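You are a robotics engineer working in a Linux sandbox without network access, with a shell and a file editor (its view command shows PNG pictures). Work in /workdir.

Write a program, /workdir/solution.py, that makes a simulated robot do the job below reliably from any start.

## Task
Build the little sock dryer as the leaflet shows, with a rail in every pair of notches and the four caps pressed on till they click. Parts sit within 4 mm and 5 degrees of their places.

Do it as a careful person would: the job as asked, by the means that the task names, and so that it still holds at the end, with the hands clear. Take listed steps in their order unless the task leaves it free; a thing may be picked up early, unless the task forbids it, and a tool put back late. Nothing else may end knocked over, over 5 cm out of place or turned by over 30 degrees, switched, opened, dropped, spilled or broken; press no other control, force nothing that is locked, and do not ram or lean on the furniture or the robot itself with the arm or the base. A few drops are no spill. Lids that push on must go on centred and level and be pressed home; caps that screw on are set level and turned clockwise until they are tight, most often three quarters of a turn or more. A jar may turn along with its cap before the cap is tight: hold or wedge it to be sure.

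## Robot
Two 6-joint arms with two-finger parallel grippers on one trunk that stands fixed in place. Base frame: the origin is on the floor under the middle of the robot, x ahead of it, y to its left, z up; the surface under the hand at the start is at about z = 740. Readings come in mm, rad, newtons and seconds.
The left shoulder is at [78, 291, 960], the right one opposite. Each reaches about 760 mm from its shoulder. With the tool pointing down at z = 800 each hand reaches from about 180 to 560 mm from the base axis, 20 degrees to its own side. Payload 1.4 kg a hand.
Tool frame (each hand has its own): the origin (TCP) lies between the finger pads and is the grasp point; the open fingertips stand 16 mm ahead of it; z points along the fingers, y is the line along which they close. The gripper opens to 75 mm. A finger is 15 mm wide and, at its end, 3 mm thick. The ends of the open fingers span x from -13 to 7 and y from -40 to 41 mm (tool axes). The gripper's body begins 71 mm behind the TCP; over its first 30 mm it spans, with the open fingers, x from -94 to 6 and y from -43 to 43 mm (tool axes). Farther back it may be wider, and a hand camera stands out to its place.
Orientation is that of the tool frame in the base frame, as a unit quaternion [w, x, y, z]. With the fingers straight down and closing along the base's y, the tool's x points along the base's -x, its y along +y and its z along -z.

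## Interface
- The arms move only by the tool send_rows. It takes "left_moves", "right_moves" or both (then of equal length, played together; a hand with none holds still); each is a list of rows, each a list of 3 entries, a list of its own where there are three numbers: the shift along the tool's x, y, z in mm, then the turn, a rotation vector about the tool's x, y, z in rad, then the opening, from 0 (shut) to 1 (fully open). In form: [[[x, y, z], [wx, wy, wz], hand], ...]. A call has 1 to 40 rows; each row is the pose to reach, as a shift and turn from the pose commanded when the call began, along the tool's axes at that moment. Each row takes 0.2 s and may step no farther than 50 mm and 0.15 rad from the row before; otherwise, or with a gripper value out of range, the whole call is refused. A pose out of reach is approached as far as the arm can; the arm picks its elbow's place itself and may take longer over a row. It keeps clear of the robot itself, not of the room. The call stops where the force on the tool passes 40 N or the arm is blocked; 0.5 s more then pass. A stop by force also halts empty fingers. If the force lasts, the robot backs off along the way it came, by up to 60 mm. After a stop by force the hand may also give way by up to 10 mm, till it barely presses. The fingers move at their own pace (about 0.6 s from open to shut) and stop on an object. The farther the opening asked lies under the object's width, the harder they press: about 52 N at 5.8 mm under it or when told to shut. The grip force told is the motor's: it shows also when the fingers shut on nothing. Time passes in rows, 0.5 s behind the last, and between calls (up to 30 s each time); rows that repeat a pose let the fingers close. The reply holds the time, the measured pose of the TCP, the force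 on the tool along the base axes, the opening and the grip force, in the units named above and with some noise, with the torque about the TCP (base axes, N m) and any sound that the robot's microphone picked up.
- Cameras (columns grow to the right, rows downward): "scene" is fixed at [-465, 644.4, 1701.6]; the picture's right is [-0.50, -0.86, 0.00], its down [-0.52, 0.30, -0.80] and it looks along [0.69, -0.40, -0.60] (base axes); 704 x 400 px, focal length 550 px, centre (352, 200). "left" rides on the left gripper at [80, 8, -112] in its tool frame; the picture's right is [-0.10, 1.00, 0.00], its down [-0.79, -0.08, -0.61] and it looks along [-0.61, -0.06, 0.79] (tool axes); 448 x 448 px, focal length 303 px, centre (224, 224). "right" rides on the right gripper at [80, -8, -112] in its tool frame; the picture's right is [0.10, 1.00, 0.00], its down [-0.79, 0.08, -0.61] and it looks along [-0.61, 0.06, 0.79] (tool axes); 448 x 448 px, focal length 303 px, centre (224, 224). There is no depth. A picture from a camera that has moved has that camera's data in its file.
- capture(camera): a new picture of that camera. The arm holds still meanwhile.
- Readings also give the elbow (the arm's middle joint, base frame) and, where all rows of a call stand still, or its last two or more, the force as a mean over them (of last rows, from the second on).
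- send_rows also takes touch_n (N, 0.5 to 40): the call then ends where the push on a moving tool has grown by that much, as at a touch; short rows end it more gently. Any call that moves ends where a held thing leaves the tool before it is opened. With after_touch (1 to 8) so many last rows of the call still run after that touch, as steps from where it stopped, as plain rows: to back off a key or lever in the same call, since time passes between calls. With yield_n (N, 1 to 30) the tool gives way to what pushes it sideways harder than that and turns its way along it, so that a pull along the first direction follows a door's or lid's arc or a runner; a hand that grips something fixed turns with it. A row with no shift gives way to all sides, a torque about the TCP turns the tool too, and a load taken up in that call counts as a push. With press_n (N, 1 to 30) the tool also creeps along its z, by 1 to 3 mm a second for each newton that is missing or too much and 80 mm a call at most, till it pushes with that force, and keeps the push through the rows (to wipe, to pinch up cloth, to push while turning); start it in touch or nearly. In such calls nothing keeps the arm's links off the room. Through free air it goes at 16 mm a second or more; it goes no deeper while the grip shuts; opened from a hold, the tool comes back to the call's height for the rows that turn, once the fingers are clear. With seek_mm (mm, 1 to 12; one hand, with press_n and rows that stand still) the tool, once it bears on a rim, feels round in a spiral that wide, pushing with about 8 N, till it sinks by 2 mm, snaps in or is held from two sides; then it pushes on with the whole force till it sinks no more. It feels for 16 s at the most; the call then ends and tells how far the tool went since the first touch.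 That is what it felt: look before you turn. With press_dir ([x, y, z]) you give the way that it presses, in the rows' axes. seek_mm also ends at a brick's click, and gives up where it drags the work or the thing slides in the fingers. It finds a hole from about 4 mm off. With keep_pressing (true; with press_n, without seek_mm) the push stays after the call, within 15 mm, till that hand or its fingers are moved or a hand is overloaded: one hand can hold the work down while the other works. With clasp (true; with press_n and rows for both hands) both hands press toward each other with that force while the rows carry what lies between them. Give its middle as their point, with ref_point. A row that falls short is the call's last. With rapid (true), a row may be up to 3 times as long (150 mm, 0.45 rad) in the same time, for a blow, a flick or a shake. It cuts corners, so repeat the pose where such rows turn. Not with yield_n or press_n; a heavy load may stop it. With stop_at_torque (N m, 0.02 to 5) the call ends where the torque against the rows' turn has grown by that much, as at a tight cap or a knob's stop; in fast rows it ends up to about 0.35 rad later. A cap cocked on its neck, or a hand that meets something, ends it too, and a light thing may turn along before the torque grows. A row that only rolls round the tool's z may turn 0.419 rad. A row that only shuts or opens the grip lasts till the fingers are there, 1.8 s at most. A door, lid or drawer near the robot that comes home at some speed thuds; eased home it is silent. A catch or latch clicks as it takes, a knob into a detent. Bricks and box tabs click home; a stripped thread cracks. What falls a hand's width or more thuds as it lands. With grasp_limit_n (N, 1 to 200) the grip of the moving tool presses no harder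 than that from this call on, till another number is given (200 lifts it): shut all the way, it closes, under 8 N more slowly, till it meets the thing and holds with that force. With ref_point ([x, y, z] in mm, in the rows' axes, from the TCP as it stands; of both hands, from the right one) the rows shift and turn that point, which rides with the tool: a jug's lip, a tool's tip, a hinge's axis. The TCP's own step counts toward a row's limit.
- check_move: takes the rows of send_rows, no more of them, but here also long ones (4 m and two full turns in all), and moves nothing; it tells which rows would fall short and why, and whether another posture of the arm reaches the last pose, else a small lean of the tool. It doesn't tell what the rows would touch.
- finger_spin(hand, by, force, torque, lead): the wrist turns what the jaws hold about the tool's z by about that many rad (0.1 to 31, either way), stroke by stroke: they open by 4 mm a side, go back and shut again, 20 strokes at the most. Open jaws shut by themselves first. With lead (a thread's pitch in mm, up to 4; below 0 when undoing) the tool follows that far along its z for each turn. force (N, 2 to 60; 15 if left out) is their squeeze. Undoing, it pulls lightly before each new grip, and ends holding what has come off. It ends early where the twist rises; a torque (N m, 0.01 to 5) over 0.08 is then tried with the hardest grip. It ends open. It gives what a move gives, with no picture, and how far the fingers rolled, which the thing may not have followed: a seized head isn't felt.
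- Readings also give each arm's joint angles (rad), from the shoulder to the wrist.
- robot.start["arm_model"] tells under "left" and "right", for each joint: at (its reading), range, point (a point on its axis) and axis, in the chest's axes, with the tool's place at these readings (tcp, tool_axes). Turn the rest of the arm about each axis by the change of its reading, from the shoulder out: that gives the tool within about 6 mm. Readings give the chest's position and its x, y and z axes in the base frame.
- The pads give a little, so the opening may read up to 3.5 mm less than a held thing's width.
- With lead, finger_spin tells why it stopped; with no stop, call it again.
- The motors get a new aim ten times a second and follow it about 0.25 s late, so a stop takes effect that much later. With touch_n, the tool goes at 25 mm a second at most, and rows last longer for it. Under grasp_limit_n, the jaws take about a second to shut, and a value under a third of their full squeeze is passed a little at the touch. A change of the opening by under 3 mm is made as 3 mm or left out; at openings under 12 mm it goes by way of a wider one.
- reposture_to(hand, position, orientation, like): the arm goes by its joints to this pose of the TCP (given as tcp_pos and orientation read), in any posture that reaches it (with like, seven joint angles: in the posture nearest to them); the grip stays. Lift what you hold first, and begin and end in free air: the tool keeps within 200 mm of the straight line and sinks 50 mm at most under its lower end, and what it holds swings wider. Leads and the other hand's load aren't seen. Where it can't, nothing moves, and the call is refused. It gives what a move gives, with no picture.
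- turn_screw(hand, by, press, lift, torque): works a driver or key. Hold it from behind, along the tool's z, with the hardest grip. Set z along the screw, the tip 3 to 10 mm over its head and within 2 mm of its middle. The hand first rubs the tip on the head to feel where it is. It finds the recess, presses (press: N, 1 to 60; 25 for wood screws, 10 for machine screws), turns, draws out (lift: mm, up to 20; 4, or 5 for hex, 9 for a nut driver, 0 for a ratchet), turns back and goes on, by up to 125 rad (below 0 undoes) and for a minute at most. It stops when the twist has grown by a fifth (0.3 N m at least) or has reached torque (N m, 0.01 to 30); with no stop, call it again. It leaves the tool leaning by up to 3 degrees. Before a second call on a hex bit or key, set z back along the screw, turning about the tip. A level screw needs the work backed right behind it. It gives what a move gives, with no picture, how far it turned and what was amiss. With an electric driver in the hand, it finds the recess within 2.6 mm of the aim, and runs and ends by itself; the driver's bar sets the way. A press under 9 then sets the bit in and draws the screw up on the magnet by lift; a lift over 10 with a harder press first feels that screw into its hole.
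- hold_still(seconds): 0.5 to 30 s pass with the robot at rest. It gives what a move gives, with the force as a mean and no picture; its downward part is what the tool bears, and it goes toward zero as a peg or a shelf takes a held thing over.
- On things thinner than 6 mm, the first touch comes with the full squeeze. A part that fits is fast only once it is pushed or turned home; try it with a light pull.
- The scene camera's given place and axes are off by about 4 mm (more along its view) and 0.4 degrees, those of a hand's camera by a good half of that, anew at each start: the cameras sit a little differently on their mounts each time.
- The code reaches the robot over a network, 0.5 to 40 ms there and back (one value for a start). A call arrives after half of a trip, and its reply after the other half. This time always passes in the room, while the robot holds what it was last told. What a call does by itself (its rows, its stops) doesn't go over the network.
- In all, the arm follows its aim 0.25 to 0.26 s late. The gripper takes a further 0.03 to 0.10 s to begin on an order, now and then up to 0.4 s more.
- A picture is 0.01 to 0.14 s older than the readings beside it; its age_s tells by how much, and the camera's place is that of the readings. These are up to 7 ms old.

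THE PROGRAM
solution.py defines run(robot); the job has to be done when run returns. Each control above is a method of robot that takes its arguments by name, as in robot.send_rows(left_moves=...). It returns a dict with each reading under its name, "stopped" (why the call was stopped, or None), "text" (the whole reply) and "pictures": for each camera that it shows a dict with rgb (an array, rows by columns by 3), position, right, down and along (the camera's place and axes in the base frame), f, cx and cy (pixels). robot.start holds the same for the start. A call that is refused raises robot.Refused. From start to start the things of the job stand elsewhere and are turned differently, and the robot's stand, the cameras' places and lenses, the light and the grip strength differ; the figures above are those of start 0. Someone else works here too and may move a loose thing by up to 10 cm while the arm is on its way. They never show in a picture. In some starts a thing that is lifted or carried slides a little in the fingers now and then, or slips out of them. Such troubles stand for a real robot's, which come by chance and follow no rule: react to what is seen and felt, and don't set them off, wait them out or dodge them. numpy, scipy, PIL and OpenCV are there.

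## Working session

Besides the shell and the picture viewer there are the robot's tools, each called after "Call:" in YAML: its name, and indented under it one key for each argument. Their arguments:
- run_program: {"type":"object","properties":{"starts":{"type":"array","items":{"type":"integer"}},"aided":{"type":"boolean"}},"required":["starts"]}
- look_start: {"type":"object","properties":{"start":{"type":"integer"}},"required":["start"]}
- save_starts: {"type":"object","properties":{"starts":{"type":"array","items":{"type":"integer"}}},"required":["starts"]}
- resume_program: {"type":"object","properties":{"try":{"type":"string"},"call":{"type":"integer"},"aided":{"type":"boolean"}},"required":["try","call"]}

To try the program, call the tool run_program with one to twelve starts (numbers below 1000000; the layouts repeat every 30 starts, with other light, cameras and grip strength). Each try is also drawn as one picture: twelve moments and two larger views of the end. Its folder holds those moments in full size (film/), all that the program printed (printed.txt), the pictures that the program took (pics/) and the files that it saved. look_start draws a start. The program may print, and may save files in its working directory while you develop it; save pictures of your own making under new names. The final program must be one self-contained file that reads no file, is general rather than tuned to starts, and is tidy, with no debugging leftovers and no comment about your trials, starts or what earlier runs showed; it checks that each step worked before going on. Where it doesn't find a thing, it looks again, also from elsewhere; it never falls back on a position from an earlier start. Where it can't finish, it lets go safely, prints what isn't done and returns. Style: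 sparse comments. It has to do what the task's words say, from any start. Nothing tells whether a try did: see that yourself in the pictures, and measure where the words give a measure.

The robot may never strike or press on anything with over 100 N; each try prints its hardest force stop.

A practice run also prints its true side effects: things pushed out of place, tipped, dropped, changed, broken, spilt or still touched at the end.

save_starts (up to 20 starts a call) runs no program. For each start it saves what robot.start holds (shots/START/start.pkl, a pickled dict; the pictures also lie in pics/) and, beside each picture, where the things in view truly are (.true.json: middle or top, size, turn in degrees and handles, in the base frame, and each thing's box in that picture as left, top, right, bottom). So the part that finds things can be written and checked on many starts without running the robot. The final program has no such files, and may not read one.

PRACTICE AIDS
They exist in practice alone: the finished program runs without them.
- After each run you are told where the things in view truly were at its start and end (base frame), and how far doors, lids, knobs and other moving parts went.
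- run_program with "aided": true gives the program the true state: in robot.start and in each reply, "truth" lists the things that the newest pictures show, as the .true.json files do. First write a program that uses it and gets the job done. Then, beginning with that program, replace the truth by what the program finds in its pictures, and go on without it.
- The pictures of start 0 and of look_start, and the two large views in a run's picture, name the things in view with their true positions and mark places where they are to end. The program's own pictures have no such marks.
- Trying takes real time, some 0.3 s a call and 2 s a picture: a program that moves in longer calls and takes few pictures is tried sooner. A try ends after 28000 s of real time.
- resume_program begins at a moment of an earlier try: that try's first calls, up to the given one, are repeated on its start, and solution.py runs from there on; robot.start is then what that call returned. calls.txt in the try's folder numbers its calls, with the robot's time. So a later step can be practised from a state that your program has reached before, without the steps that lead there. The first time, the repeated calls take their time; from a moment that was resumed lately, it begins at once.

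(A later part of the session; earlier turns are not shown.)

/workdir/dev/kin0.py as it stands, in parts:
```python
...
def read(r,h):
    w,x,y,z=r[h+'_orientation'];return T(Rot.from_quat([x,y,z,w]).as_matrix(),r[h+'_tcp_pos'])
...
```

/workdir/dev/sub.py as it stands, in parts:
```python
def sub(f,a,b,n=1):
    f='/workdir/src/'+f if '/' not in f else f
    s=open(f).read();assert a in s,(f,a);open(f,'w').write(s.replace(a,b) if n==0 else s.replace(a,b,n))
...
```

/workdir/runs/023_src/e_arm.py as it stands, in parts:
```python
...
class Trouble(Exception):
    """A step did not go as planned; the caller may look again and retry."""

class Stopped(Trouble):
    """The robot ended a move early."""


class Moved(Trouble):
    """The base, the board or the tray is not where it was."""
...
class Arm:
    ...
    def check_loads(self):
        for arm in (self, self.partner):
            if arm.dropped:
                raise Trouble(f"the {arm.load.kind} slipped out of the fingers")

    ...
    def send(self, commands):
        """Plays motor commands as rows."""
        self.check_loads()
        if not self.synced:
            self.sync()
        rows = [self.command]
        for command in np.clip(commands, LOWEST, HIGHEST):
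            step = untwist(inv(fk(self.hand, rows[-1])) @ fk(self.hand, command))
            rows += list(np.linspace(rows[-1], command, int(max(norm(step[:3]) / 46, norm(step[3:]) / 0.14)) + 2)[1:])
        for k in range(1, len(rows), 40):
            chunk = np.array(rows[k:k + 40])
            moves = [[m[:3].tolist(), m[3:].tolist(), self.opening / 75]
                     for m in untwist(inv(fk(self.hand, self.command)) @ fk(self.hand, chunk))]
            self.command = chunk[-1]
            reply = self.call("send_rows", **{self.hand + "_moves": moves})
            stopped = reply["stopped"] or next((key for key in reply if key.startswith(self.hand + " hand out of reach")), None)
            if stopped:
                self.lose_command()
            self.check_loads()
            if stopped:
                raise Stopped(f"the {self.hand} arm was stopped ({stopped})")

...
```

```bash
cd /workdir && cat src/f_world.py; cat dev/devsol.py dev/build.py
```

```text
# ---------------------------------------------------------------- where the parts are

GOOD_MATCH = 0.5


def spread_about(point, shifts, turns):
    """Covariance of a part's twist for independent shifts of, and turns about, one of its points."""
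    about = adjoint(shift_by(point))
    return about @ np.diag(np.r_[np.broadcast_to(shifts, 3), np.broadcast_to(turns, 3) * DEG] ** 2.0) @ about.T


def loose_spread(shape, scale=1.0):
    return spread_about(shape.middle, 4 * scale, np.array([8, 1, 1] if shape.size > 50 else [12, 12, 0.1]).clip(2.5) * scale)


class Part:
    """A thing whose pose is kept relative to its parent: the table (None), an arm or another part."""

    def __init__(self, kind, estimate):
        self.kind, self.shape, self.estimate = kind, SHAPES[kind], estimate
        self.slot = estimate.add(np.zeros(6), np.zeros(6))
        self.parent, self.local, self.known = None, np.eye(4), False
        self.seat, self.match, self.seen, self.credit = None, None, 0.0, 0
        self.sure, self.blocking, self.clicked, self.presses = False, False, False, 0
        self.shunned, self.other_poses = np.zeros(1), []

    def locate(self):
        local = self.local @ twist(self.estimate.mean[self.slot])
        slopes = np.zeros((6, len(self.estimate.mean)))
        if self.parent is not None:
            pose, slopes = self.parent.locate()
            local, slopes = pose @ local, adjoint(inv(local)) @ slopes
        slopes[:, self.slot] += np.eye(6)
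        return local, slopes

    @property
    def pose(self):
        local = self.local @ twist(self.estimate.mean[self.slot])
        return local if self.parent is None else self.parent.pose @ local

    @property
    def middle(self):
        return apply(self.pose, self.shape.middle)

    @property
    def missed(self):
        """Whether the last picture should have shown it and did not."""
        return self.match is not None and self.match < 0.4 and self.seen > 45

    @property
    def found(self):
        return self.match is not None and self.match > GOOD_MATCH

    def fold(self):
        self.local = self.local @ twist(self.estimate.mean[self.slot])
        self.estimate.mean[self.slot] = 0

    def put(self, parent, local, cov):
        self.parent, self.local, self.known = parent, local, True
        self.estimate.fade(self.slot, 0, cov)

    def loosen(self, cov):
        self.estimate.cov[self.slot, self.slot] += cov

    def attach(self, parent):
        """Hands the part to another parent; its pose and the doubt about it stay."""
        local, slopes = self.locate()
        if parent is not None:
            pose, parent_slopes = parent.locate()
            local = inv(pose) @ local
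            slopes = slopes - adjoint(inv(local)) @ parent_slopes
        self.parent, self.local = parent, local
        self.estimate.mean[self.slot] = 0
        cov = self.estimate.cov
        cov[self.slot] = slopes @ cov
        cov[:, self.slot] = cov @ slopes.T


def relative(locate_a, locate_b):
    """Pose of b in a's frame, and the slopes of its twist."""
    (a, slopes_a), (b, slopes_b) = locate_a, locate_b
    pose = inv(a) @ b
    return pose, slopes_b - adjoint(inv(pose)) @ slopes_a


def stacked(evidence):
    """Joins (slopes, information, pull) of several parts."""
    slopes, infos, pulls = zip(*evidence)
    return np.vstack(slopes), block_diag(*infos), np.concatenate(pulls)


# kept clear, from where the board first stood: the low things beside the board and the tall ones behind the parts
SURROUNDINGS = [block(-140, 220, -500, -119, -20, 108), block(245, 700, 330, 1200, -20, 290)]


class World:
    def __init__(self, robot):
        self.robot, self.estimate = robot, Estimate()
        self.arms = {hand: Arm(robot, hand, self.estimate, self.listen) for hand in HANDS}
        for hand, other in OTHER.items():
            self.arms[hand].partner = self.arms[other]
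        counts = {"base": 1, "board": 1, "tray": 1, "upright": 4, "wide": 2, "narrow": 2, "rail": 8, "cap": 4}
        self.parts = [Part(kind, self.estimate) for kind, count in counts.items() for _ in range(count)]
        self.base, self.board, self.tray = self.parts[:3]
        self.front_edge, self.site, self.at_hand = 300.0, None, None

    def listen(self, reply):
        """Credits a click to the cap that is being worked on."""
        if self.at_hand and self.at_hand.kind == "cap" and any(sound in str(reply.get("heard")) for sound in ("snap", "click")):
            self.at_hand.clicked = True
        return reply

    def of_kind(self, *kinds):
        return [p for p in self.parts if p.kind in kinds]

    def source(self, kind):
        return self.tray if kind == "rail" else self.board

    def scene(self, without=()):
        return [(p.pose, p.shape) for p in self.parts if p.known and p not in without]

    def blocks(self, without=(), table=True):
        out = [block(-2000, 2000, -2000, 2000, TABLE - 100, TABLE)] * table
        out += [block(330, 2000, -2000, 2000, TABLE, 1005)] if self.site is None else moved(self.site, SURROUNDINGS)
        for part in self.parts:
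            if (part.known or part.blocking) and part not in without:
                out += [b for pose in [part.pose, *part.other_poses] for b in moved(pose, part.shape.blocks)]
        return out

    def bare_table(self):
        return None if self.site is None else ((self.front_edge, self.site[1, 3] - 130), self.site[:2, 3] + (300, 1000))

    def on_table(self, points, margin):
        return points[..., 0] > self.front_edge + margin

    def screens(self, arm, q=None):
        other = arm.partner
        links = other.blocks[:6]
        return [(arm.locate(q)[0], hand_shape(arm.gap)), (other.pose, hand_shape(other.gap)),
                (np.eye(4), block_shape(links[:4] + links[5:] + [PLATFORM]))]

    def picture(self, arm):
        view = View(self.listen(self.robot.capture(camera=arm.hand))["pictures"][arm.hand])
        nudge = damped_solve(jacobian(arm.hand, arm.q), pose_error(fk(arm.hand, arm.q), view.pose @ inv(arm.mount)))
        arm.q = arm.q + nudge
        view.arm, view.state = arm, (arm.q, arm.slack, arm.gap)
        return self.aim(view)

    def aim(self, view):
        view.pose, view.screens, view.bare_table = view.arm.locate_camera()[0], self.screens(view.arm), self.bare_table()
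        return view

    def review(self, view, ignore=()):
        with view.arm.as_at(view):
            return self.observe(view.arm, view, ignore)

    def observe(self, arm, view=None, ignore=()):
        """Takes a picture and corrects the estimate with every known part that it shows."""
        view = self.aim(view) if view else self.picture(arm)
        for part in set(self.parts) - set(ignore):
            part.match, part.seen = None, 0.0
        parts = [p for p in self.parts if p.known and p not in ignore]
        start = self.estimate.mean.copy()
        for _ in range(3):
            evidence = self.converge(arm, view, parts, start)
            doubtful = [p for p in evidence if not p.found]
            parts = [p for p in evidence if p not in doubtful]
            if all(np.trace(slopes.T @ info @ slopes @ self.estimate.cov) < 1 for slopes, info, _ in map(evidence.get, doubtful)):
                break
            self.estimate.mean = start.copy()
        self.estimate.mean = start
        if parts:
            self.estimate.absorb(*stacked(map(evidence.get, parts)))
        for part in self.parts:
            part.fold()
            part.credit += int(part.found) - int(part.missed)
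        dbg_view(self, arm, self.aim(view))
        return self.aim(view)

    def calibrate_mount(self, arm, view):
        """Finds the open fingertips in a picture, and so where the camera sits on the hand."""
        tips = Part("fingertips", self.estimate)
        tips.put(arm, np.eye(4), spread_about((0, 0, 10), 0.2, 0.1))
        bare = copy.copy(view)
        bare.screens = []
        evidence = self.converge(arm, bare, [tips], start := self.estimate.mean.copy())
        self.estimate.mean = start
        if evidence and tips.match > 0.55:
            self.estimate.absorb(*evidence[tips])
        dbg("mount", arm.hand, tips.match, self.estimate.mean[arm.mount_fault][:3])
        self.estimate.drop_last(6)

    def in_view(self, arm, view, parts):
        view.pose = arm.locate_camera()[0]
        view.screens[:1] = [(arm.pose, shape) for _, shape in view.screens[:1]]
        outlines = view.outlines([(p.pose, p.shape) for p in parts], self.scene()) if parts else []
        return {p: o for p, o in zip(parts, outlines) if o.length > 30}

    def converge(self, arm, view, parts, start):
        est = self.estimate
        outlines, hints, cov = self.in_view(arm, view, parts), [], est.cov
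        for part in sorted(outlines, key=lambda p: -outlines[p].length * (1 + (p.shape.colour == BLUE).mean())):
            pose, slopes = relative(arm.locate_camera(), part.locate())
            spread = outlines[part].spread(pose, slopes @ cov @ slopes.T)
            if spread > 2.0:
                self.in_view(arm, view, [])
                found = align(part.shape, part.pose, slopes @ cov @ slopes.T, [view], self.scene([part]), int(np.clip(100 * spread, 400, 2500)))
                info = outlines[part].information(pose, 0.05)[0]
                hints.append((slopes, info, info @ (untwist(inv(part.pose) @ found) + slopes @ (est.mean - start))))
                slopes, info, pull = stacked(hints)
                gain = est.gain(slopes, info)
                est.mean, cov = start + gain @ pull, est.cov - gain @ info @ slopes @ est.cov
        evidence = {}
        for step, reach in enumerate((5, 4, 3, 2, 2)):
            if step == 3 or (step == 0 and hints):
                outlines = self.in_view(arm, view, parts)
            camera, evidence = arm.locate_camera(), {}
            for part, outline in outlines.items():
                pose, slopes = relative(camera, part.locate())
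                info, pull = outline.evidence(pose, reach)
                evidence[part] = slopes, info, pull + info @ slopes @ (est.mean - start)
                part.match, part.seen = outline.match, outline.length
            if evidence:
                slopes, info, pull = stacked(evidence.values())
                est.mean = start + est.gain(slopes, info) @ pull
        return evidence
exec(open('/workdir/dev/lib.py').read())
def run(robot):
    robot,n=begin(robot)
    try:
        B=Builder(robot);G.B=B;G.snap='.';G.limit=1150;G.troubles=9
        try: B.build()
        except Trouble as t: dbg('END trouble',t)
        B.finish();checkpoint(B,'END')
    except BaseException: traceback.print_exc(file=G.out);traceback.print_exc(limit=-2)
# joins src into one self-contained file without the dbg statements
import glob,re,ast,sys
parts=[open(f).read().rstrip('\n')+'\n' for f in sorted(glob.glob('/workdir/src/[a-y]_*.py'))]
lines=[l for l in '\n\n'.join(parts).split('\n') if not re.match(r'\s*dbg\w*\(',l)]
src='\n'.join(lines)
ast.parse(src);assert 'dbg' not in src
open(sys.argv[1] if len(sys.argv)>1 else '/workdir/solution.py','w').write(src);print(len(lines),'lines, longest',max(map(len,lines)))
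```

```bash
cd /workdir && python3 - <<'E'
exec(open('dev/sub.py').read())
sub('src/e_arm.py','''class Stopped(Trouble):
    """The robot ended a move early."""


''','')
sub('src/e_arm.py','raise Stopped(','raise Trouble(')
E
grep -n "Stopped" src/*.py dev/harness.py dev/lib.py; cp dev/devsol.py solution.py; timeout 400 python3 dev/fake.py 3 2>&1 | tail -5; rm -rf runs/024_src; cp -r src runs/024_src
```

```text
src/k_build.py:208:        print("Stopped early:", trouble)
Not in place: 4 x upright
Not in place: 2 x wide arm
Not in place: 8 x rail
Not in place: 2 x narrow arm
Not in place: 4 x cap
```

Call:
run_program:
  starts: [133,144,129,121,124,126,128,134,135,146]

```text
start 133: the program ran to its end; ended at 1603 s after 707 calls; force stops 0; side effects: none; picture: runs/024_start133/film.png
truly, at the start (base frame, mm): dryer base middle [488.0, 152.0, 760.0], turned -86.0 degrees; drying rail middle [464.0, 609.0, 771.0], turned -14.0 degrees; drying rail middle [457.0, 580.0, 771.0], turned -14.0 degrees; drying rail middle [450.0, 550.0, 771.0], turned -14.0 degrees; drying rail middle [443.0, 521.0, 771.0], turned -14.0 degrees; drying rail middle [436.0, 492.0, 771.0], turned -14.0 degrees; drying rail middle [429.0, 463.0, 771.0], turned -14.0 degrees; drying rail middle [422.0, 434.0, 771.0], turned -14.0 degrees; drying rail middle [415.0, 405.0, 771.0], turned -14.0 degrees; dryer upright middle [340.0, -271.0, 876.0], turned -93.0 degrees; dryer upright middle [410.0, -270.0, 876.0], turned -90.0 degrees; dryer upright middle [480.0, -270.0, 876.0], turned -90.0 degrees; dryer upright middle [550.0, -270.0, 876.0], turned -90.0 degrees; wide dryer arm middle [445.0, -75.0, 764.0], turned 0.0 degrees; wide dryer arm middle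 [601.0, -233.0, 764.0], turned 80.0 degrees; narrow dryer arm middle [445.0, -162.0, 764.0], turned 0.0 degrees
truly, at the end (base frame, mm): dryer base middle [423.0, 133.0, 760.0], turned -42.0 degrees; drying rail middle [486.0, 204.0, 880.0], turned -42.0 degrees; drying rail middle [463.0, 178.0, 880.0], turned -42.0 degrees; drying rail middle [422.0, 134.0, 880.0], turned -42.0 degrees; drying rail middle [358.0, 63.0, 880.0], turned -42.0 degrees; drying rail middle [382.0, 89.0, 980.0], turned -42.0 degrees; drying rail middle [422.0, 134.0, 980.0], turned -42.0 degrees; drying rail middle [462.0, 178.0, 980.0], turned -42.0 degrees; drying rail middle [382.0, 90.0, 880.0], turned -42.0 degrees; dryer upright middle [346.0, 242.0, 873.0], turned -91.0 degrees; dryer upright middle [538.0, 67.0, 873.0], turned -57.0 degrees; dryer upright middle [307.0, 199.0, 873.0], turned -28.0 degrees; dryer upright middle [499.0, 24.0, 873.0], turned -56.0 degrees; wide dryer arm middle [326.0, 221.0, 876.0], turned 48.0 degrees; wide dryer arm middle [519.0, 46.0, 876.0], turned 48.0 degrees; narrow dryer arm middle [326.0, 221.0, 976.0], turned 48.0 degrees
The sock dryer is built.

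start 144: the program ran to its end; ended at 1490 s after 703 calls; force stops 0; side effects: none; picture: runs/024_start144/film.png
truly, at the start (base frame, mm): dryer base middle [495.0, 102.0, 760.0], turned 164.0 degrees; drying rail middle [477.0, 542.0, 771.0], turned -10.0 degrees; drying rail middle [472.0, 513.0, 771.0], turned -10.0 degrees; drying rail middle [466.0, 483.0, 771.0], turned -10.0 degrees; drying rail middle [461.0, 454.0, 771.0], turned -10.0 degrees; drying rail middle [455.0, 424.0, 771.0], turned -10.0 degrees; drying rail middle [450.0, 395.0, 771.0], turned -10.0 degrees; drying rail middle [445.0, 365.0, 771.0], turned -10.0 degrees; drying rail middle [439.0, 336.0, 771.0], turned -10.0 degrees; dryer upright middle [340.0, -270.0, 876.0], turned -90.0 degrees; dryer upright middle [410.0, -270.0, 876.0], turned -90.0 degrees; dryer upright middle [480.0, -270.0, 876.0], turned -90.0 degrees; dryer upright middle [550.0, -270.0, 876.0], turned -90.0 degrees; wide dryer arm middle [445.0, -75.0, 764.0], turned 0.0 degrees; wide dryer arm middle [445.0, -118.0, 764.0], turned 0.0 degrees; narrow dryer arm middle [445.0, -161.0, 764.0], turned 0.0 degrees
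truly, at the end (base frame, mm): dryer base middle [420.0, 95.0, 760.0], turned 169.0 degrees; drying rail middle [438.0, 188.0, 880.0], turned -11.0 degrees; drying rail middle [418.0, 95.0, 980.0], turned -11.0 degrees; drying rail middle [408.0, 36.0, 981.0], turned -11.0 degrees; drying rail middle [408.0, 36.0, 881.0], turned -11.0 degrees; drying rail middle [430.0, 154.0, 980.0], turned -11.0 degrees; drying rail middle [431.0, 154.0, 880.0], turned -11.0 degrees; drying rail middle [420.0, 95.0, 881.0], turned -11.0 degrees; drying rail middle [401.0, 2.0, 881.0], turned -11.0 degrees; dryer upright middle [553.0, 100.0, 873.0], turned -56.0 degrees; dryer upright middle [543.0, 43.0, 873.0], turned -56.0 degrees; dryer upright middle [297.0, 147.0, 873.0], turned -25.0 degrees; dryer upright middle [286.0, 90.0, 874.0], turned -25.0 degrees; wide dryer arm middle [548.0, 71.0, 876.0], turned -100.0 degrees; wide dryer arm middle [292.0, 119.0, 876.0], turned 79.0 degrees; narrow dryer arm middle [292.0, 119.0, 976.0], turned 78.0 degrees
The sock dryer is built.

start 129: the program ran to its end; ended at 1663 s after 722 calls; force stops 0; side effects: none; picture: runs/024_start129/film.png
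truly, at the start (base frame, mm): dryer base middle [518.0, 141.0, 760.0], turned 85.0 degrees; drying rail middle [466.0, 609.0, 771.0], turned -17.0 degrees; drying rail middle [457.0, 580.0, 771.0], turned -17.0 degrees; drying rail middle [448.0, 551.0, 771.0], turned -17.0 degrees; drying rail middle [440.0, 523.0, 771.0], turned -17.0 degrees; drying rail middle [431.0, 494.0, 771.0], turned -17.0 degrees; drying rail middle [423.0, 465.0, 771.0], turned -17.0 degrees; drying rail middle [414.0, 436.0, 771.0], turned -17.0 degrees; drying rail middle [406.0, 408.0, 771.0], turned -17.0 degrees; dryer upright middle [340.0, -270.0, 876.0], turned -90.0 degrees; dryer upright middle [410.0, -270.0, 876.0], turned -90.0 degrees; dryer upright middle [480.0, -270.0, 876.0], turned -90.0 degrees; dryer upright middle [550.0, -270.0, 876.0], turned -90.0 degrees; wide dryer arm middle [601.0, -208.0, 764.0], turned -99.0 degrees; wide dryer arm middle [445.0, -118.0, 764.0], turned 0.0 degrees; narrow dryer arm middle [445.0, -161.0, 764.0], turned 0.0 degrees
truly, at the end (base frame, mm): dryer base middle [416.0, 139.0, 760.0], turned 147.0 degrees; drying rail middle [468.0, 219.0, 880.0], turned -33.0 degrees; drying rail middle [449.0, 189.0, 880.0], turned -33.0 degrees; drying rail middle [417.0, 139.0, 880.0], turned -33.0 degrees; drying rail middle [365.0, 59.0, 880.0], turned -33.0 degrees; drying rail middle [383.0, 89.0, 880.0], turned -33.0 degrees; drying rail middle [383.0, 90.0, 980.0], turned -33.0 degrees; drying rail middle [417.0, 139.0, 980.0], turned -33.0 degrees; drying rail middle [449.0, 190.0, 980.0], turned -33.0 degrees; dryer upright middle [541.0, 93.0, 873.0], turned -48.0 degrees; dryer upright middle [323.0, 235.0, 873.0], turned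 -92.0 degrees; dryer upright middle [509.0, 44.0, 873.0], turned -49.0 degrees; dryer upright middle [292.0, 186.0, 873.0], turned -20.0 degrees; wide dryer arm middle [307.0, 211.0, 876.0], turned -123.0 degrees; wide dryer arm middle [525.0, 68.0, 876.0], turned 57.0 degrees; narrow dryer arm middle [525.0, 69.0, 976.0], turned 57.0 degrees
The sock dryer is built.

start 121: the program ran to its end; ended at 1366 s after 633 calls; force stops 0; side effects: none; picture: runs/024_start121/film.png
truly, at the start (base frame, mm): dryer base middle [497.0, 45.0, 760.0], turned -87.0 degrees; drying rail middle [480.0, 487.0, 771.0], turned -13.0 degrees; drying rail middle [473.0, 458.0, 771.0], turned -13.0 degrees; drying rail middle [466.0, 429.0, 771.0], turned -13.0 degrees; drying rail middle [459.0, 400.0, 771.0], turned -13.0 degrees; drying rail middle [452.0, 370.0, 771.0], turned -13.0 degrees; drying rail middle [445.0, 341.0, 771.0], turned -13.0 degrees; drying rail middle [438.0, 312.0, 771.0], turned -13.0 degrees; drying rail middle [431.0, 283.0, 771.0], turned -13.0 degrees; dryer upright middle [340.0, -370.0, 876.0], turned -90.0 degrees; dryer upright middle [410.0, -370.0, 876.0], turned -90.0 degrees; dryer upright middle [480.0, -370.0, 876.0], turned -90.0 degrees; dryer upright middle [550.0, -370.0, 876.0], turned -90.0 degrees; wide dryer arm middle [445.0, -175.0, 764.0], turned 0.0 degrees; wide dryer arm middle [445.0, -218.0, 764.0], turned 0.0 degrees; narrow dryer arm middle [445.0, -261.0, 764.0], turned 0.0 degrees
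truly, at the end (base frame, mm): dryer base middle [410.0, 38.0, 760.0], turned -52.0 degrees; drying rail middle [362.0, 2.0, 980.0], turned -52.0 degrees; drying rail middle [458.0, 75.0, 980.0], turned -52.0 degrees; drying rail middle [410.0, 38.0, 980.0], turned -52.0 degrees; drying rail middle [335.0, -19.0, 880.0], turned -52.0 degrees; drying rail middle [362.0, 3.0, 880.0], turned -52.0 degrees; drying rail middle [410.0, 38.0, 880.0], turned -52.0 degrees; drying rail middle [457.0, 76.0, 880.0], turned -52.0 degrees; drying rail middle [485.0, 96.0, 880.0], turned -52.0 degrees; dryer upright middle [354.0, 159.0, 873.0], turned -22.0 degrees; dryer upright middle [512.0, -47.0, 873.0], turned -52.0 degrees; dryer upright middle [308.0, 124.0, 873.0], turned -22.0 degrees; dryer upright middle [467.0, -83.0, 873.0], turned -52.0 degrees; wide dryer arm middle [490.0, -65.0, 876.0], turned 38.0 degrees; wide dryer arm middle [331.0, 141.0, 876.0], turned 38.0 degrees; narrow dryer arm middle [330.0, 141.0, 976.0], turned 38.0 degrees
The sock dryer is built.

start 124: the program ran to its end; ended at 1608 s after 758 calls; force stops 0; side effects: none; picture: runs/024_start124/film.png
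truly, at the start (base frame, mm): dryer base middle [494.0, 122.0, 760.0], turned -88.0 degrees; drying rail middle [430.0, 652.0, 771.0], turned 2.0 degrees; drying rail middle [431.0, 622.0, 771.0], turned 2.0 degrees; drying rail middle [432.0, 592.0, 771.0], turned 2.0 degrees; drying rail middle [433.0, 562.0, 771.0], turned 2.0 degrees; drying rail middle [433.0, 532.0, 771.0], turned 2.0 degrees; drying rail middle [434.0, 502.0, 771.0], turned 2.0 degrees; drying rail middle [435.0, 472.0, 771.0], turned 2.0 degrees; drying rail middle [436.0, 442.0, 771.0], turned 2.0 degrees; dryer upright middle [290.0, -270.0, 876.0], turned -90.0 degrees; dryer upright middle [360.0, -270.0, 876.0], turned -90.0 degrees; dryer upright middle [430.0, -270.0, 876.0], turned -90.0 degrees; dryer upright middle [500.0, -270.0, 876.0], turned -90.0 degrees; wide dryer arm middle [395.0, -75.0, 764.0], turned 0.0 degrees; wide dryer arm middle [395.0, -118.0, 764.0], turned 0.0 degrees; narrow dryer arm middle [395.0, -161.0, 764.0], turned 0.0 degrees
truly, at the end (base frame, mm): dryer base middle [378.0, 148.0, 760.0], turned -43.0 degrees; drying rail middle [377.0, 149.0, 880.0], turned -43.0 degrees; drying rail middle [419.0, 193.0, 980.0], turned -43.0 degrees; drying rail middle [337.0, 105.0, 981.0], turned -43.0 degrees; drying rail middle [377.0, 149.0, 980.0], turned -43.0 degrees; drying rail middle [312.0, 80.0, 881.0], turned -43.0 degrees; drying rail middle [336.0, 106.0, 881.0], turned -43.0 degrees; drying rail middle [418.0, 193.0, 880.0], turned -43.0 degrees; drying rail middle [442.0, 218.0, 880.0], turned -43.0 degrees; dryer upright middle [303.0, 259.0, 873.0], turned -101.0 degrees; dryer upright middle [492.0, 80.0, 873.0], turned -58.0 degrees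; dryer upright middle [263.0, 217.0, 873.0], turned -30.0 degrees; dryer upright middle [453.0, 38.0, 874.0], turned -42.0 degrees; wide dryer arm middle [473.0, 59.0, 876.0], turned 47.0 degrees; wide dryer arm middle [283.0, 238.0, 876.0], turned 47.0 degrees; narrow dryer arm middle [283.0, 238.0, 976.0], turned 47.0 degrees
The sock dryer is built.

start 126: the program ran to its end; ended at 1532 s after 692 calls; force stops 0; side effects: none; picture: runs/024_start126/film.png
truly, at the start (base frame, mm): dryer base middle [589.0, 72.0, 760.0], turned 96.0 degrees; drying rail middle [461.0, 529.0, 771.0], turned 21.0 degrees; drying rail middle [471.0, 501.0, 771.0], turned 21.0 degrees; drying rail middle [482.0, 472.0, 771.0], turned 21.0 degrees; drying rail middle [493.0, 444.0, 771.0], turned 21.0 degrees; drying rail middle [503.0, 416.0, 771.0], turned 21.0 degrees; drying rail middle [514.0, 388.0, 771.0], turned 21.0 degrees; drying rail middle [525.0, 360.0, 771.0], turned 21.0 degrees; drying rail middle [535.0, 332.0, 771.0], turned 21.0 degrees; dryer upright middle [390.0, -320.0, 876.0], turned -90.0 degrees; dryer upright middle [460.0, -320.0, 876.0], turned -90.0 degrees; dryer upright middle [530.0, -320.0, 876.0], turned -90.0 degrees; dryer upright middle [600.0, -320.0, 876.0], turned -90.0 degrees; wide dryer arm middle [495.0, -125.0, 764.0], turned 0.0 degrees; wide dryer arm middle [495.0, -168.0, 764.0], turned 0.0 degrees; narrow dryer arm middle [495.0, -211.0, 764.0], turned 0.0 degrees
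truly, at the end (base frame, mm): dryer base middle [492.0, 97.0, 760.0], turned 127.0 degrees; drying rail middle [415.0, 42.0, 880.0], turned -53.0 degrees; drying rail middle [492.0, 98.0, 880.0], turned -53.0 degrees; drying rail middle [569.0, 153.0, 880.0], turned -53.0 degrees; drying rail middle [540.0, 133.0, 880.0], turned -53.0 degrees; drying rail middle [444.0, 62.0, 880.0], turned -53.0 degrees; drying rail middle [540.0, 132.0, 980.0], turned -53.0 degrees; drying rail middle [492.0, 98.0, 980.0], turned -53.0 degrees; drying rail middle [444.0, 61.0, 980.0], turned -53.0 degrees; dryer upright middle [438.0, 219.0, 873.0], turned -84.0 degrees; dryer upright middle [546.0, -24.0, 873.0], turned -67.0 degrees; dryer upright middle [593.0, 10.0, 873.0], turned -110.0 degrees; dryer upright middle [391.0, 184.0, 873.0], turned -53.0 degrees; wide dryer arm middle [414.0, 202.0, 876.0], turned 37.0 degrees; wide dryer arm middle [570.0, -7.0, 876.0], turned 36.0 degrees; narrow dryer arm middle [414.0, 202.0, 976.0], turned 37.0 degrees
The sock dryer is built.

start 128: the program ran to its end; ended at 1617 s after 712 calls; force stops 0; side effects: none; picture: runs/024_start128/film.png
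truly, at the start (base frame, mm): dryer base middle [486.0, 63.0, 760.0], turned -78.0 degrees; drying rail middle [431.0, 546.0, 771.0], turned 3.0 degrees; drying rail middle [432.0, 516.0, 771.0], turned 3.0 degrees; drying rail middle [434.0, 486.0, 771.0], turned 3.0 degrees; drying rail middle [436.0, 456.0, 771.0], turned 3.0 degrees; drying rail middle [437.0, 426.0, 771.0], turned 3.0 degrees; drying rail middle [439.0, 397.0, 771.0], turned 3.0 degrees; drying rail middle [440.0, 367.0, 771.0], turned 3.0 degrees; drying rail middle [442.0, 337.0, 771.0], turned 3.0 degrees; dryer upright middle [342.0, -365.0, 876.0], turned -91.0 degrees; dryer upright middle [412.0, -367.0, 876.0], turned -91.0 degrees; dryer upright middle [482.0, -368.0, 876.0], turned -91.0 degrees; dryer upright middle [552.0, -370.0, 876.0], turned -91.0 degrees; wide dryer arm middle [451.0, -173.0, 764.0], turned -1.0 degrees; wide dryer arm middle [632.0, -341.0, 752.0], turned -92.0 degrees; narrow dryer arm middle [449.0, -259.0, 764.0], turned -1.0 degrees
truly, at the end (base frame, mm): dryer base middle [432.0, 43.0, 760.0], turned -41.0 degrees; drying rail middle [432.0, 42.0, 880.0], turned -41.0 degrees; drying rail middle [471.0, 88.0, 980.0], turned -41.0 degrees; drying rail middle [432.0, 42.0, 980.0], turned -41.0 degrees; drying rail middle [391.0, -2.0, 980.0], turned -41.0 degrees; drying rail middle [393.0, -3.0, 880.0], turned -41.0 degrees; drying rail middle [370.0, -29.0, 880.0], turned -41.0 degrees; drying rail middle [471.0, 89.0, 880.0], turned -41.0 degrees; drying rail middle [493.0, 116.0, 880.0], turned -41.0 degrees; dryer upright middle [549.0, -20.0, 873.0], turned -42.0 degrees; dryer upright middle [352.0, 149.0, 873.0], turned -10.0 degrees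; dryer upright middle [512.0, -64.0, 873.0], turned -42.0 degrees; dryer upright middle [314.0, 105.0, 873.0], turned -26.0 degrees; wide dryer arm middle [530.0, -42.0, 876.0], turned 49.0 degrees; wide dryer arm middle [333.0, 127.0, 876.0], turned 49.0 degrees; narrow dryer arm middle [333.0, 127.0, 976.0], turned 49.0 degrees
The sock dryer is built.

start 134: the program ran to its end; ended at 1389 s after 651 calls; force stops 0; side effects: none; picture: runs/024_start134/film.png
truly, at the start (base frame, mm): dryer base middle [452.0, 43.0, 760.0], turned -69.0 degrees; drying rail middle [442.0, 475.0, 771.0], turned -1.0 degrees; drying rail middle [442.0, 445.0, 771.0], turned -1.0 degrees; drying rail middle [441.0, 415.0, 771.0], turned -1.0 degrees; drying rail middle [440.0, 385.0, 771.0], turned -1.0 degrees; drying rail middle [440.0, 355.0, 771.0], turned -1.0 degrees; drying rail middle [439.0, 325.0, 771.0], turned -1.0 degrees; drying rail middle [438.0, 295.0, 771.0], turned -1.0 degrees; drying rail middle [438.0, 265.0, 771.0], turned -1.0 degrees; dryer upright middle [290.0, -370.0, 876.0], turned -90.0 degrees; dryer upright middle [360.0, -370.0, 876.0], turned -90.0 degrees; dryer upright middle [430.0, -370.0, 876.0], turned -90.0 degrees; dryer upright middle [500.0, -370.0, 876.0], turned -90.0 degrees; wide dryer arm middle [395.0, -175.0, 764.0], turned 0.0 degrees; wide dryer arm middle [395.0, -218.0, 764.0], turned 0.0 degrees; narrow dryer arm middle [395.0, -261.0, 764.0], turned 0.0 degrees
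truly, at the end (base frame, mm): dryer base middle [386.0, 41.0, 760.0], turned -44.0 degrees; drying rail middle [429.0, 83.0, 980.0], turned -44.0 degrees; drying rail middle [386.0, 41.0, 980.0], turned -44.0 degrees; drying rail middle [346.0, -3.0, 980.0], turned -44.0 degrees; drying rail middle [344.0, -2.0, 880.0], turned -44.0 degrees; drying rail middle [387.0, 40.0, 880.0], turned -44.0 degrees; drying rail middle [428.0, 84.0, 880.0], turned -44.0 degrees; drying rail middle [453.0, 109.0, 880.0], turned -44.0 degrees; drying rail middle [320.0, -28.0, 880.0], turned -44.0 degrees; dryer upright middle [313.0, 152.0, 873.0], turned -13.0 degrees; dryer upright middle [500.0, -29.0, 873.0], turned -44.0 degrees; dryer upright middle [273.0, 110.0, 873.0], turned -13.0 degrees; dryer upright middle [460.0, -71.0, 873.0], turned -44.0 degrees; wide dryer arm middle [293.0, 131.0, 876.0], turned 46.0 degrees; wide dryer arm middle [480.0, -50.0, 876.0], turned 46.0 degrees; narrow dryer arm middle [293.0, 131.0, 976.0], turned 47.0 degrees
The sock dryer is built.

start 135: the program ran to its end; ended at 1485 s after 686 calls; force stops 0; side effects: none; picture: runs/024_start135/film.png
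truly, at the start (base frame, mm): dryer base middle [546.0, 12.0, 760.0], turned -100.0 degrees; drying rail middle [524.0, 505.0, 771.0], turned -2.0 degrees; drying rail middle [524.0, 475.0, 771.0], turned -2.0 degrees; drying rail middle [523.0, 445.0, 771.0], turned -2.0 degrees; drying rail middle [522.0, 415.0, 771.0], turned -2.0 degrees; drying rail middle [521.0, 385.0, 771.0], turned -2.0 degrees; drying rail middle [520.0, 355.0, 771.0], turned -2.0 degrees; drying rail middle [520.0, 325.0, 771.0], turned -2.0 degrees; drying rail middle [519.0, 295.0, 771.0], turned -2.0 degrees; dryer upright middle [409.0, -428.0, 876.0], turned -85.0 degrees; dryer upright middle [478.0, -422.0, 876.0], turned -85.0 degrees; dryer upright middle [548.0, -416.0, 876.0], turned -85.0 degrees; dryer upright middle [618.0, -410.0, 876.0], turned -85.0 degrees; wide dryer arm middle [496.0, -225.0, 764.0], turned 5.0 degrees; wide dryer arm middle [500.0, -267.0, 764.0], turned 5.0 degrees; narrow dryer arm middle [504.0, -310.0, 764.0], turned 5.0 degrees
truly, at the end (base frame, mm): dryer base middle [436.0, 0.0, 760.0], turned -60.0 degrees; drying rail middle [436.0, 0.0, 980.0], turned -60.0 degrees; drying rail middle [488.0, 29.0, 880.0], turned -60.0 degrees; drying rail middle [488.0, 30.0, 980.0], turned -60.0 degrees; drying rail middle [383.0, -30.0, 980.0], turned -60.0 degrees; drying rail middle [354.0, -48.0, 880.0], turned -60.0 degrees; drying rail middle [385.0, -31.0, 880.0], turned -60.0 degrees; drying rail middle [435.0, 1.0, 880.0], turned -60.0 degrees; drying rail middle [519.0, 47.0, 880.0], turned -60.0 degrees; dryer upright middle [397.0, 127.0, 873.0], turned -16.0 degrees; dryer upright middle [526.0, -99.0, 873.0], turned -49.0 degrees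; dryer upright middle [346.0, 98.0, 873.0], turned -19.0 degrees; dryer upright middle [475.0, -128.0, 873.0], turned -49.0 degrees; wide dryer arm middle [501.0, -113.0, 876.0], turned 30.0 degrees; wide dryer arm middle [371.0, 112.0, 876.0], turned 30.0 degrees; narrow dryer arm middle [371.0, 113.0, 976.0], turned 30.0 degrees
The sock dryer is built.

start 146: the program ran to its end; ended at 1604 s after 721 calls; force stops 0; side effects: none; picture: runs/024_start146/film.png
truly, at the start (base frame, mm): dryer base middle [476.0, 124.0, 760.0], turned 164.0 degrees; drying rail middle [412.0, 622.0, 771.0], turned 6.0 degrees; drying rail middle [415.0, 592.0, 771.0], turned 6.0 degrees; drying rail middle [418.0, 562.0, 771.0], turned 6.0 degrees; drying rail middle [421.0, 532.0, 771.0], turned 6.0 degrees; drying rail middle [424.0, 502.0, 771.0], turned 6.0 degrees; drying rail middle [427.0, 472.0, 771.0], turned 6.0 degrees; drying rail middle [430.0, 442.0, 771.0], turned 6.0 degrees; drying rail middle [433.0, 413.0, 771.0], turned 6.0 degrees; dryer upright middle [340.0, -269.0, 876.0], turned -91.0 degrees; dryer upright middle [410.0, -270.0, 876.0], turned -90.0 degrees; dryer upright middle [480.0, -270.0, 876.0], turned -90.0 degrees; dryer upright middle [550.0, -270.0, 876.0], turned -90.0 degrees; wide dryer arm middle [445.0, -75.0, 764.0], turned 0.0 degrees; wide dryer arm middle [445.0, -118.0, 764.0], turned 0.0 degrees; narrow dryer arm middle [445.0, -161.0, 764.0], turned 0.0 degrees
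truly, at the end (base frame, mm): dryer base middle [418.0, 126.0, 760.0], turned 142.0 degrees; drying rail middle [418.0, 126.0, 980.0], turned -38.0 degrees; drying rail middle [453.0, 174.0, 980.0], turned -38.0 degrees; drying rail middle [357.0, 52.0, 880.0], turned -38.0 degrees; drying rail middle [380.0, 79.0, 980.0], turned -38.0 degrees; drying rail middle [379.0, 80.0, 880.0], turned -38.0 degrees; drying rail middle [417.0, 126.0, 880.0], turned -38.0 degrees; drying rail middle [454.0, 173.0, 880.0], turned -38.0 degrees; drying rail middle [476.0, 201.0, 880.0], turned -38.0 degrees; dryer upright middle [537.0, 68.0, 873.0], turned -54.0 degrees; dryer upright middle [334.0, 229.0, 873.0], turned 7.0 degrees; dryer upright middle [501.0, 22.0, 873.0], turned -53.0 degrees; dryer upright middle [298.0, 184.0, 873.0], turned -24.0 degrees; wide dryer arm middle [519.0, 45.0, 876.0], turned 51.0 degrees; wide dryer arm middle [316.0, 207.0, 876.0], turned 52.0 degrees; narrow dryer arm middle [519.0, 45.0, 976.0], turned 52.0 degrees
The sock dryer is built.
```

View /workdir/runs/024_start133/film.png

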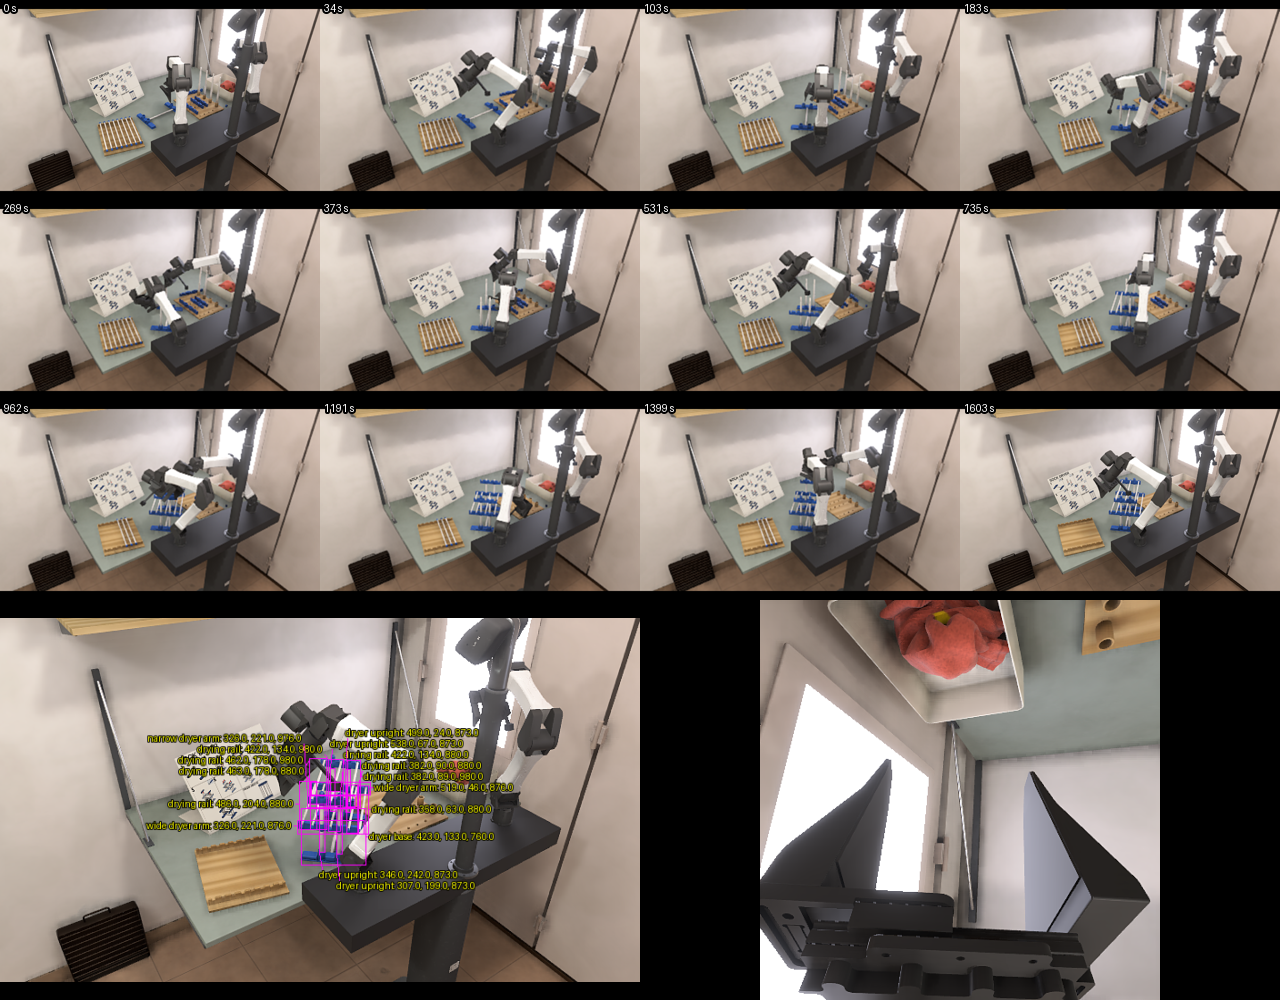

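```bash
cd /workdir; for s in 133 144 129 121 124 126 128 134 135 146; do echo "== $s"; grep -aE "TROUBLE|DROPPED|STUCK|NOTE far|out of reach|Traceback" runs/024_start$s/log.txt | cut -c1-170 | head -14; done
```

```text
== 133
[32] NOTE far from command [ -2.9  -8.2  15.8  14.3 -25.8  88.5]
[114] REPLY left hand out of reach, approached as far as the arm can row 10 (row 10: the arm would meet the robot's body; short by 4.0 mm and 0.017 rad)
== 144
[224] STUCK 100.0
[379] TROUBLE the narrow was not gripped
[401] TROUBLE the narrow was not gripped
[594] STUCK 9.5
== 129
[195] STUCK 100.0
== 121
[198] STUCK 100.0
[207] STUCK 100.0
== 124
[93] STUCK 31.9
[225] STUCK 100.0
[237] STUCK 100.0
[579] REPLY right hand out of reach, approached as far as the arm can row 5 (row 5: the arm would meet the robot's body; short by 6.0 mm and 0.017 rad)
[581] REPLY right hand out of reach, approached as far as the arm can row 6 (row 6: the arm would meet the robot's body; short by 6.0 mm and 0.017 rad)
[583] REPLY right hand out of reach, approached as far as the arm can row 5 (row 5: the arm would meet the robot's body; short by 22.0 mm and 0.07 rad)
[593] TROUBLE the cap is not home
== 126
[89] TROUBLE the upright is not where it was
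== 128
[168] STUCK 100.0
[491] TROUBLE the cap cannot be seen over its place
[506] TROUBLE the cap cannot be seen over its place
[535] TROUBLE the cap is not home
== 134
[513] STUCK 9.5
== 135
[235] STUCK 100.0
[246] STUCK 100.0
== 146
[232] STUCK 100.0
```

```bash
cd /workdir && W=200 dev/lg 024 133 690 720 | tail -30; ls runs/024_start133/film | tail; tail -5 runs/024_start133/calls.txt | cut -c1-200; grep -n "PARKED" src/*.py | head -3
```

```text
[693] see r ba0:0.87/603 bo0:0.99/195 tr0:0.67/142 up0:0.75/81 up1:1.00/47 up2:0.82/86 up3:1.00/53 wi0:0.80/222 wi1:0.87/184 na0:0.91/208 na1:0.90/107 ra0:0.96/384 ra1:0.75/251 ra2:0.84/265 ra3:0.94/4
[693] examine 2.51 [-0.1 -0. 0.9 -0. 0. 0. ] [1. 0.9]
[694] see l ba0:0.90/525 bo0:0.84/760 up1:0.71/101 up3:0.76/123 wi0:0.86/384 na0:0.92/254 ra0:0.91/158 ra1:0.84/89 ra2:0.96/226 ra3:0.69/317 ra4:0.81/317 ra5:0.99/302 ra6:0.69/295 ra7:0.73/248 ca3:0.8
[694] examine 0.60 [ 0. -0.4 0.6 -0. -0. 0. ] [0.5 0.7]
[695] travel left 2 clear 27
[697] see l ba0:0.91/818 bo0:0.75/92 tr0:0.88/100 up0:0.94/122 up1:0.96/93 up2:0.84/102 up3:0.97/121 wi0:0.86/441 wi1:0.87/416 na0:0.95/286 na1:0.91/292 ra0:0.95/615 ra1:0.69/166 ra2:0.92/363 ra3:0.80
[697] travel left 2 clear 34
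[699] see l ba0:0.86/807 bo0:0.77/415 tr0:0.20/36 up0:0.99/35 up1:0.93/116 up3:0.83/89 wi0:0.87/321 wi1:0.81/303 na0:0.91/391 na1:0.85/316 ra0:0.81/329 ra1:0.80/640 ra2:0.92/569 ra3:0.76/352 ra4:0.78/
[699] travel left 2 clear 40
[701] see l ba0:0.92/230 bo0:0.82/399 up0:0.93/100 up1:0.76/72 up2:0.94/111 up3:0.84/69 wi0:0.89/233 wi1:0.95/386 na0:0.93/229 na1:0.89/487 ra0:0.95/361 ra1:0.88/185 ra2:0.89/274 ra3:0.98/318 ra4:0.96
[701] travel right 2 clear 40
[702] travel left 2 clear 38
[704] see l ba0:0.83/859 bo0:0.68/195 tr0:0.75/64 up0:0.93/51 up1:0.91/70 up2:0.89/43 up3:0.92/69 wi0:0.90/305 wi1:0.89/440 na0:0.90/157 na1:0.88/391 ra0:0.97/427 ra1:0.85/255 ra2:0.86/414 ra3:0.98/39
[704] NOTE audit [4, 4, 4, 4, 4, 4, 4, 4] [0.8 0.8 0.3 0.9 1.1 0.8 1.2 2.2]
[704] travel left 2 clear 23
[705] CHECKPOINT END clock 1603 real 1721 cpu 244
02_103s.png
03_183s.png
04_269s.png
05_373s.png
06_531s.png
07_735s.png
08_962s.png
09_1191s.png
10_1399s.png
11_1603s.png
701 1582.1 s capture
702 1590.5 s send_rows
703 1594.3 s send_rows
704 1594.3 s capture
705 1602.6 s send_rows
src/a_kin.py:101:PARKED = {hand: np.array([0.45 * SIDE[hand], -0.45, 0.1, -0.3, 0, 0]) for hand in HANDS}
src/g_plan.py:202:        return {hand: Space(hand, blocks + arm_blocks(other, PARKED[other], 75.0), horizon=18.0) for hand, other in OTHER.items()}
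src/i_work.py:83:        return np.abs(arm.q - PARKED[arm.hand]).max() < 0.2
```

```bash
cd /workdir && ls runs/024_start133 | grep -v "^o[0-9]" | grep -v "^s[0-9]" | head; sed -n 1,80p dev/lib.py | cut -c1-220; cat dev/harness.py | head -60 | cut -c1-220
```

```text
calls.txt
ck0058.pkl
ck0082.pkl
ck0115.pkl
ck0139.pkl
ck0163.pkl
ck0208.pkl
ck0269.pkl
ck0294.pkl
ck0322.pkl
import sys;sys.path.insert(0,'/workdir/dev')
from harness import *
"""dev harness: loads src/*.py as module 'core', logs, records replies, checkpoints"""
import os,sys,glob,pickle,time,types,re,traceback
os.environ.setdefault('OMP_NUM_THREADS','1');os.environ.setdefault('OPENBLAS_NUM_THREADS','1')
core=types.ModuleType('core');sys.modules['core']=core
for _f in sorted(glob.glob(os.environ.get('SRC','/workdir/src')+'/[a-y]_*.py')): exec(compile(open(_f).read(),_f,'exec'),core.__dict__)
from core import *
cv2.setNumThreads(1)
np.set_printoptions(precision=1,suppress=True,linewidth=190)
class Abort(BaseException): pass
class G: limit=1000;troubles=8;n=0;pic=0;out=sys.stdout;t0=time.time();clock=0;save=False
def dbg(*a):
    G.troubles-=a[0]=='TROUBLE'
    print('[%d]'%G.n,*[np.round(x,2) if isinstance(x,float) else x for x in a],file=G.out,flush=True)
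def overlay(view,world,sc=2,things=None):
    im=cv2.resize(view.rgb,None,fx=sc,fy=sc,interpolation=cv2.INTER_CUBIC);things=things or world.scene()
    if things:
      for (m,sh),o in zip(things,view.outlines(things,things,500)):
        for p,s in zip((view.pixels(apply(inv(view.pose)@m,o.points))+.5)*sc-.5,o.silhouette): cv2.circle(im,(int(p[0]*4),int(p[1]*4)),3,(255,0,0) if s else (255,255,0),-1,cv2.LINE_AA,2)
    return im
def show(ims,cols=2,f='/workdir/v/m.png'):
    ims=list(ims);ims+=[ims[0]*0]*(-len(ims)%cols);cv2.imwrite(f,np.vstack([np.hstack(ims[i:i+cols]) for i in range(0,len(ims),cols)])[...,::-1])
def name(w,p): return p.kind[:2]+str(w.of_kind(p.kind).index(p))
def dbg_view(w,arm,view):
    dbg('see',arm.hand[0],' '.join('%s:%.2f/%d'%(name(w,p),p.match,p.seen) for p in w.parts if p.match is not None))
    if G.save: cv2.imwrite('o%04d.jpg'%G.n,overlay(view,w)[...,::-1],[1,88])
def dbg_reply(r):
    if r.get('stopped'): dbg('STOPPED',r['stopped'])
    for k in r:
        if k not in('clock','stopped','text','pictures','stops so far') and not re.match('(left|right)(_| joints allow)|chest',k): dbg('REPLY',k,r[k])
def dbg_fits(fits):
    for pose,share,length,p in fits: core.dbg('guess',p.kind,'%.2f/%d'%(share,length),apply(pose,p.shape.middle),pose[2,:3],'yaw %.0f'%(heading(pose)/DEG))
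core.dbg_fits=dbg_fits
def dbg_move(W,m):
    a=m.part.pose@m.from_twin@m.grip;b=m.seat.pose()@m.to_twin@m.grip;ti=lambda x:np.degrees(np.arccos(-x[2,2]))
    dbg('MOVE',m.hand,name(W,m.part),'RELAY' if isinstance(m.seat,Spot) else '','cost %.1f w %.0f tilt %.0f>%.0f'%(m.cost,m.width,ti(a),ti(b)),'at',(m.to_twin@m.grip)[:3,3],'to',m.seat.pose()[:3,3])
core.dbg_move=dbg_move;core.dbg_check=lambda *a:checkpoint(*a)
core.dbg,core.dbg_view,core.dbg_reply=dbg,dbg_view,dbg_reply
class Proxy:
    real=None;rec=None
    def __getstate__(s): return {'x':1}
    def __getattr__(s,k):
        if k.startswith('__'): raise AttributeError(k)
        if k in('start','Refused'): return getattr(Proxy.real,k)
        def f(**a):
            if G.n>G.limit or G.troubles<0: raise Abort
            r=getattr(Proxy.real,k)(**a);G.n+=1;G.clock=r.get('clock',G.clock)
            if Proxy.rec: pickle.dump((G.n,k,a,r),Proxy.rec);Proxy.rec.flush()
            return r
        return f
class Pk(pickle.Pickler):
    def persistent_id(s,o):
        if isinstance(o,Shape):
            for k,v in SHAPES.items():
                if v is o: return k
class Up(pickle.Unpickler):
    def persistent_load(s,k): return SHAPES[k]
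def checkpoint(state,tag=''):
    dbg('CHECKPOINT',tag,'clock %.0f real %.0f cpu %.0f'%(G.clock,time.time()-G.t0,time.process_time()))
    if G.save: Pk(open('ck%04d.pkl'%G.n,'wb')).dump((state,G.n,core.RNG.bit_generator.state))
def restore(f):
```

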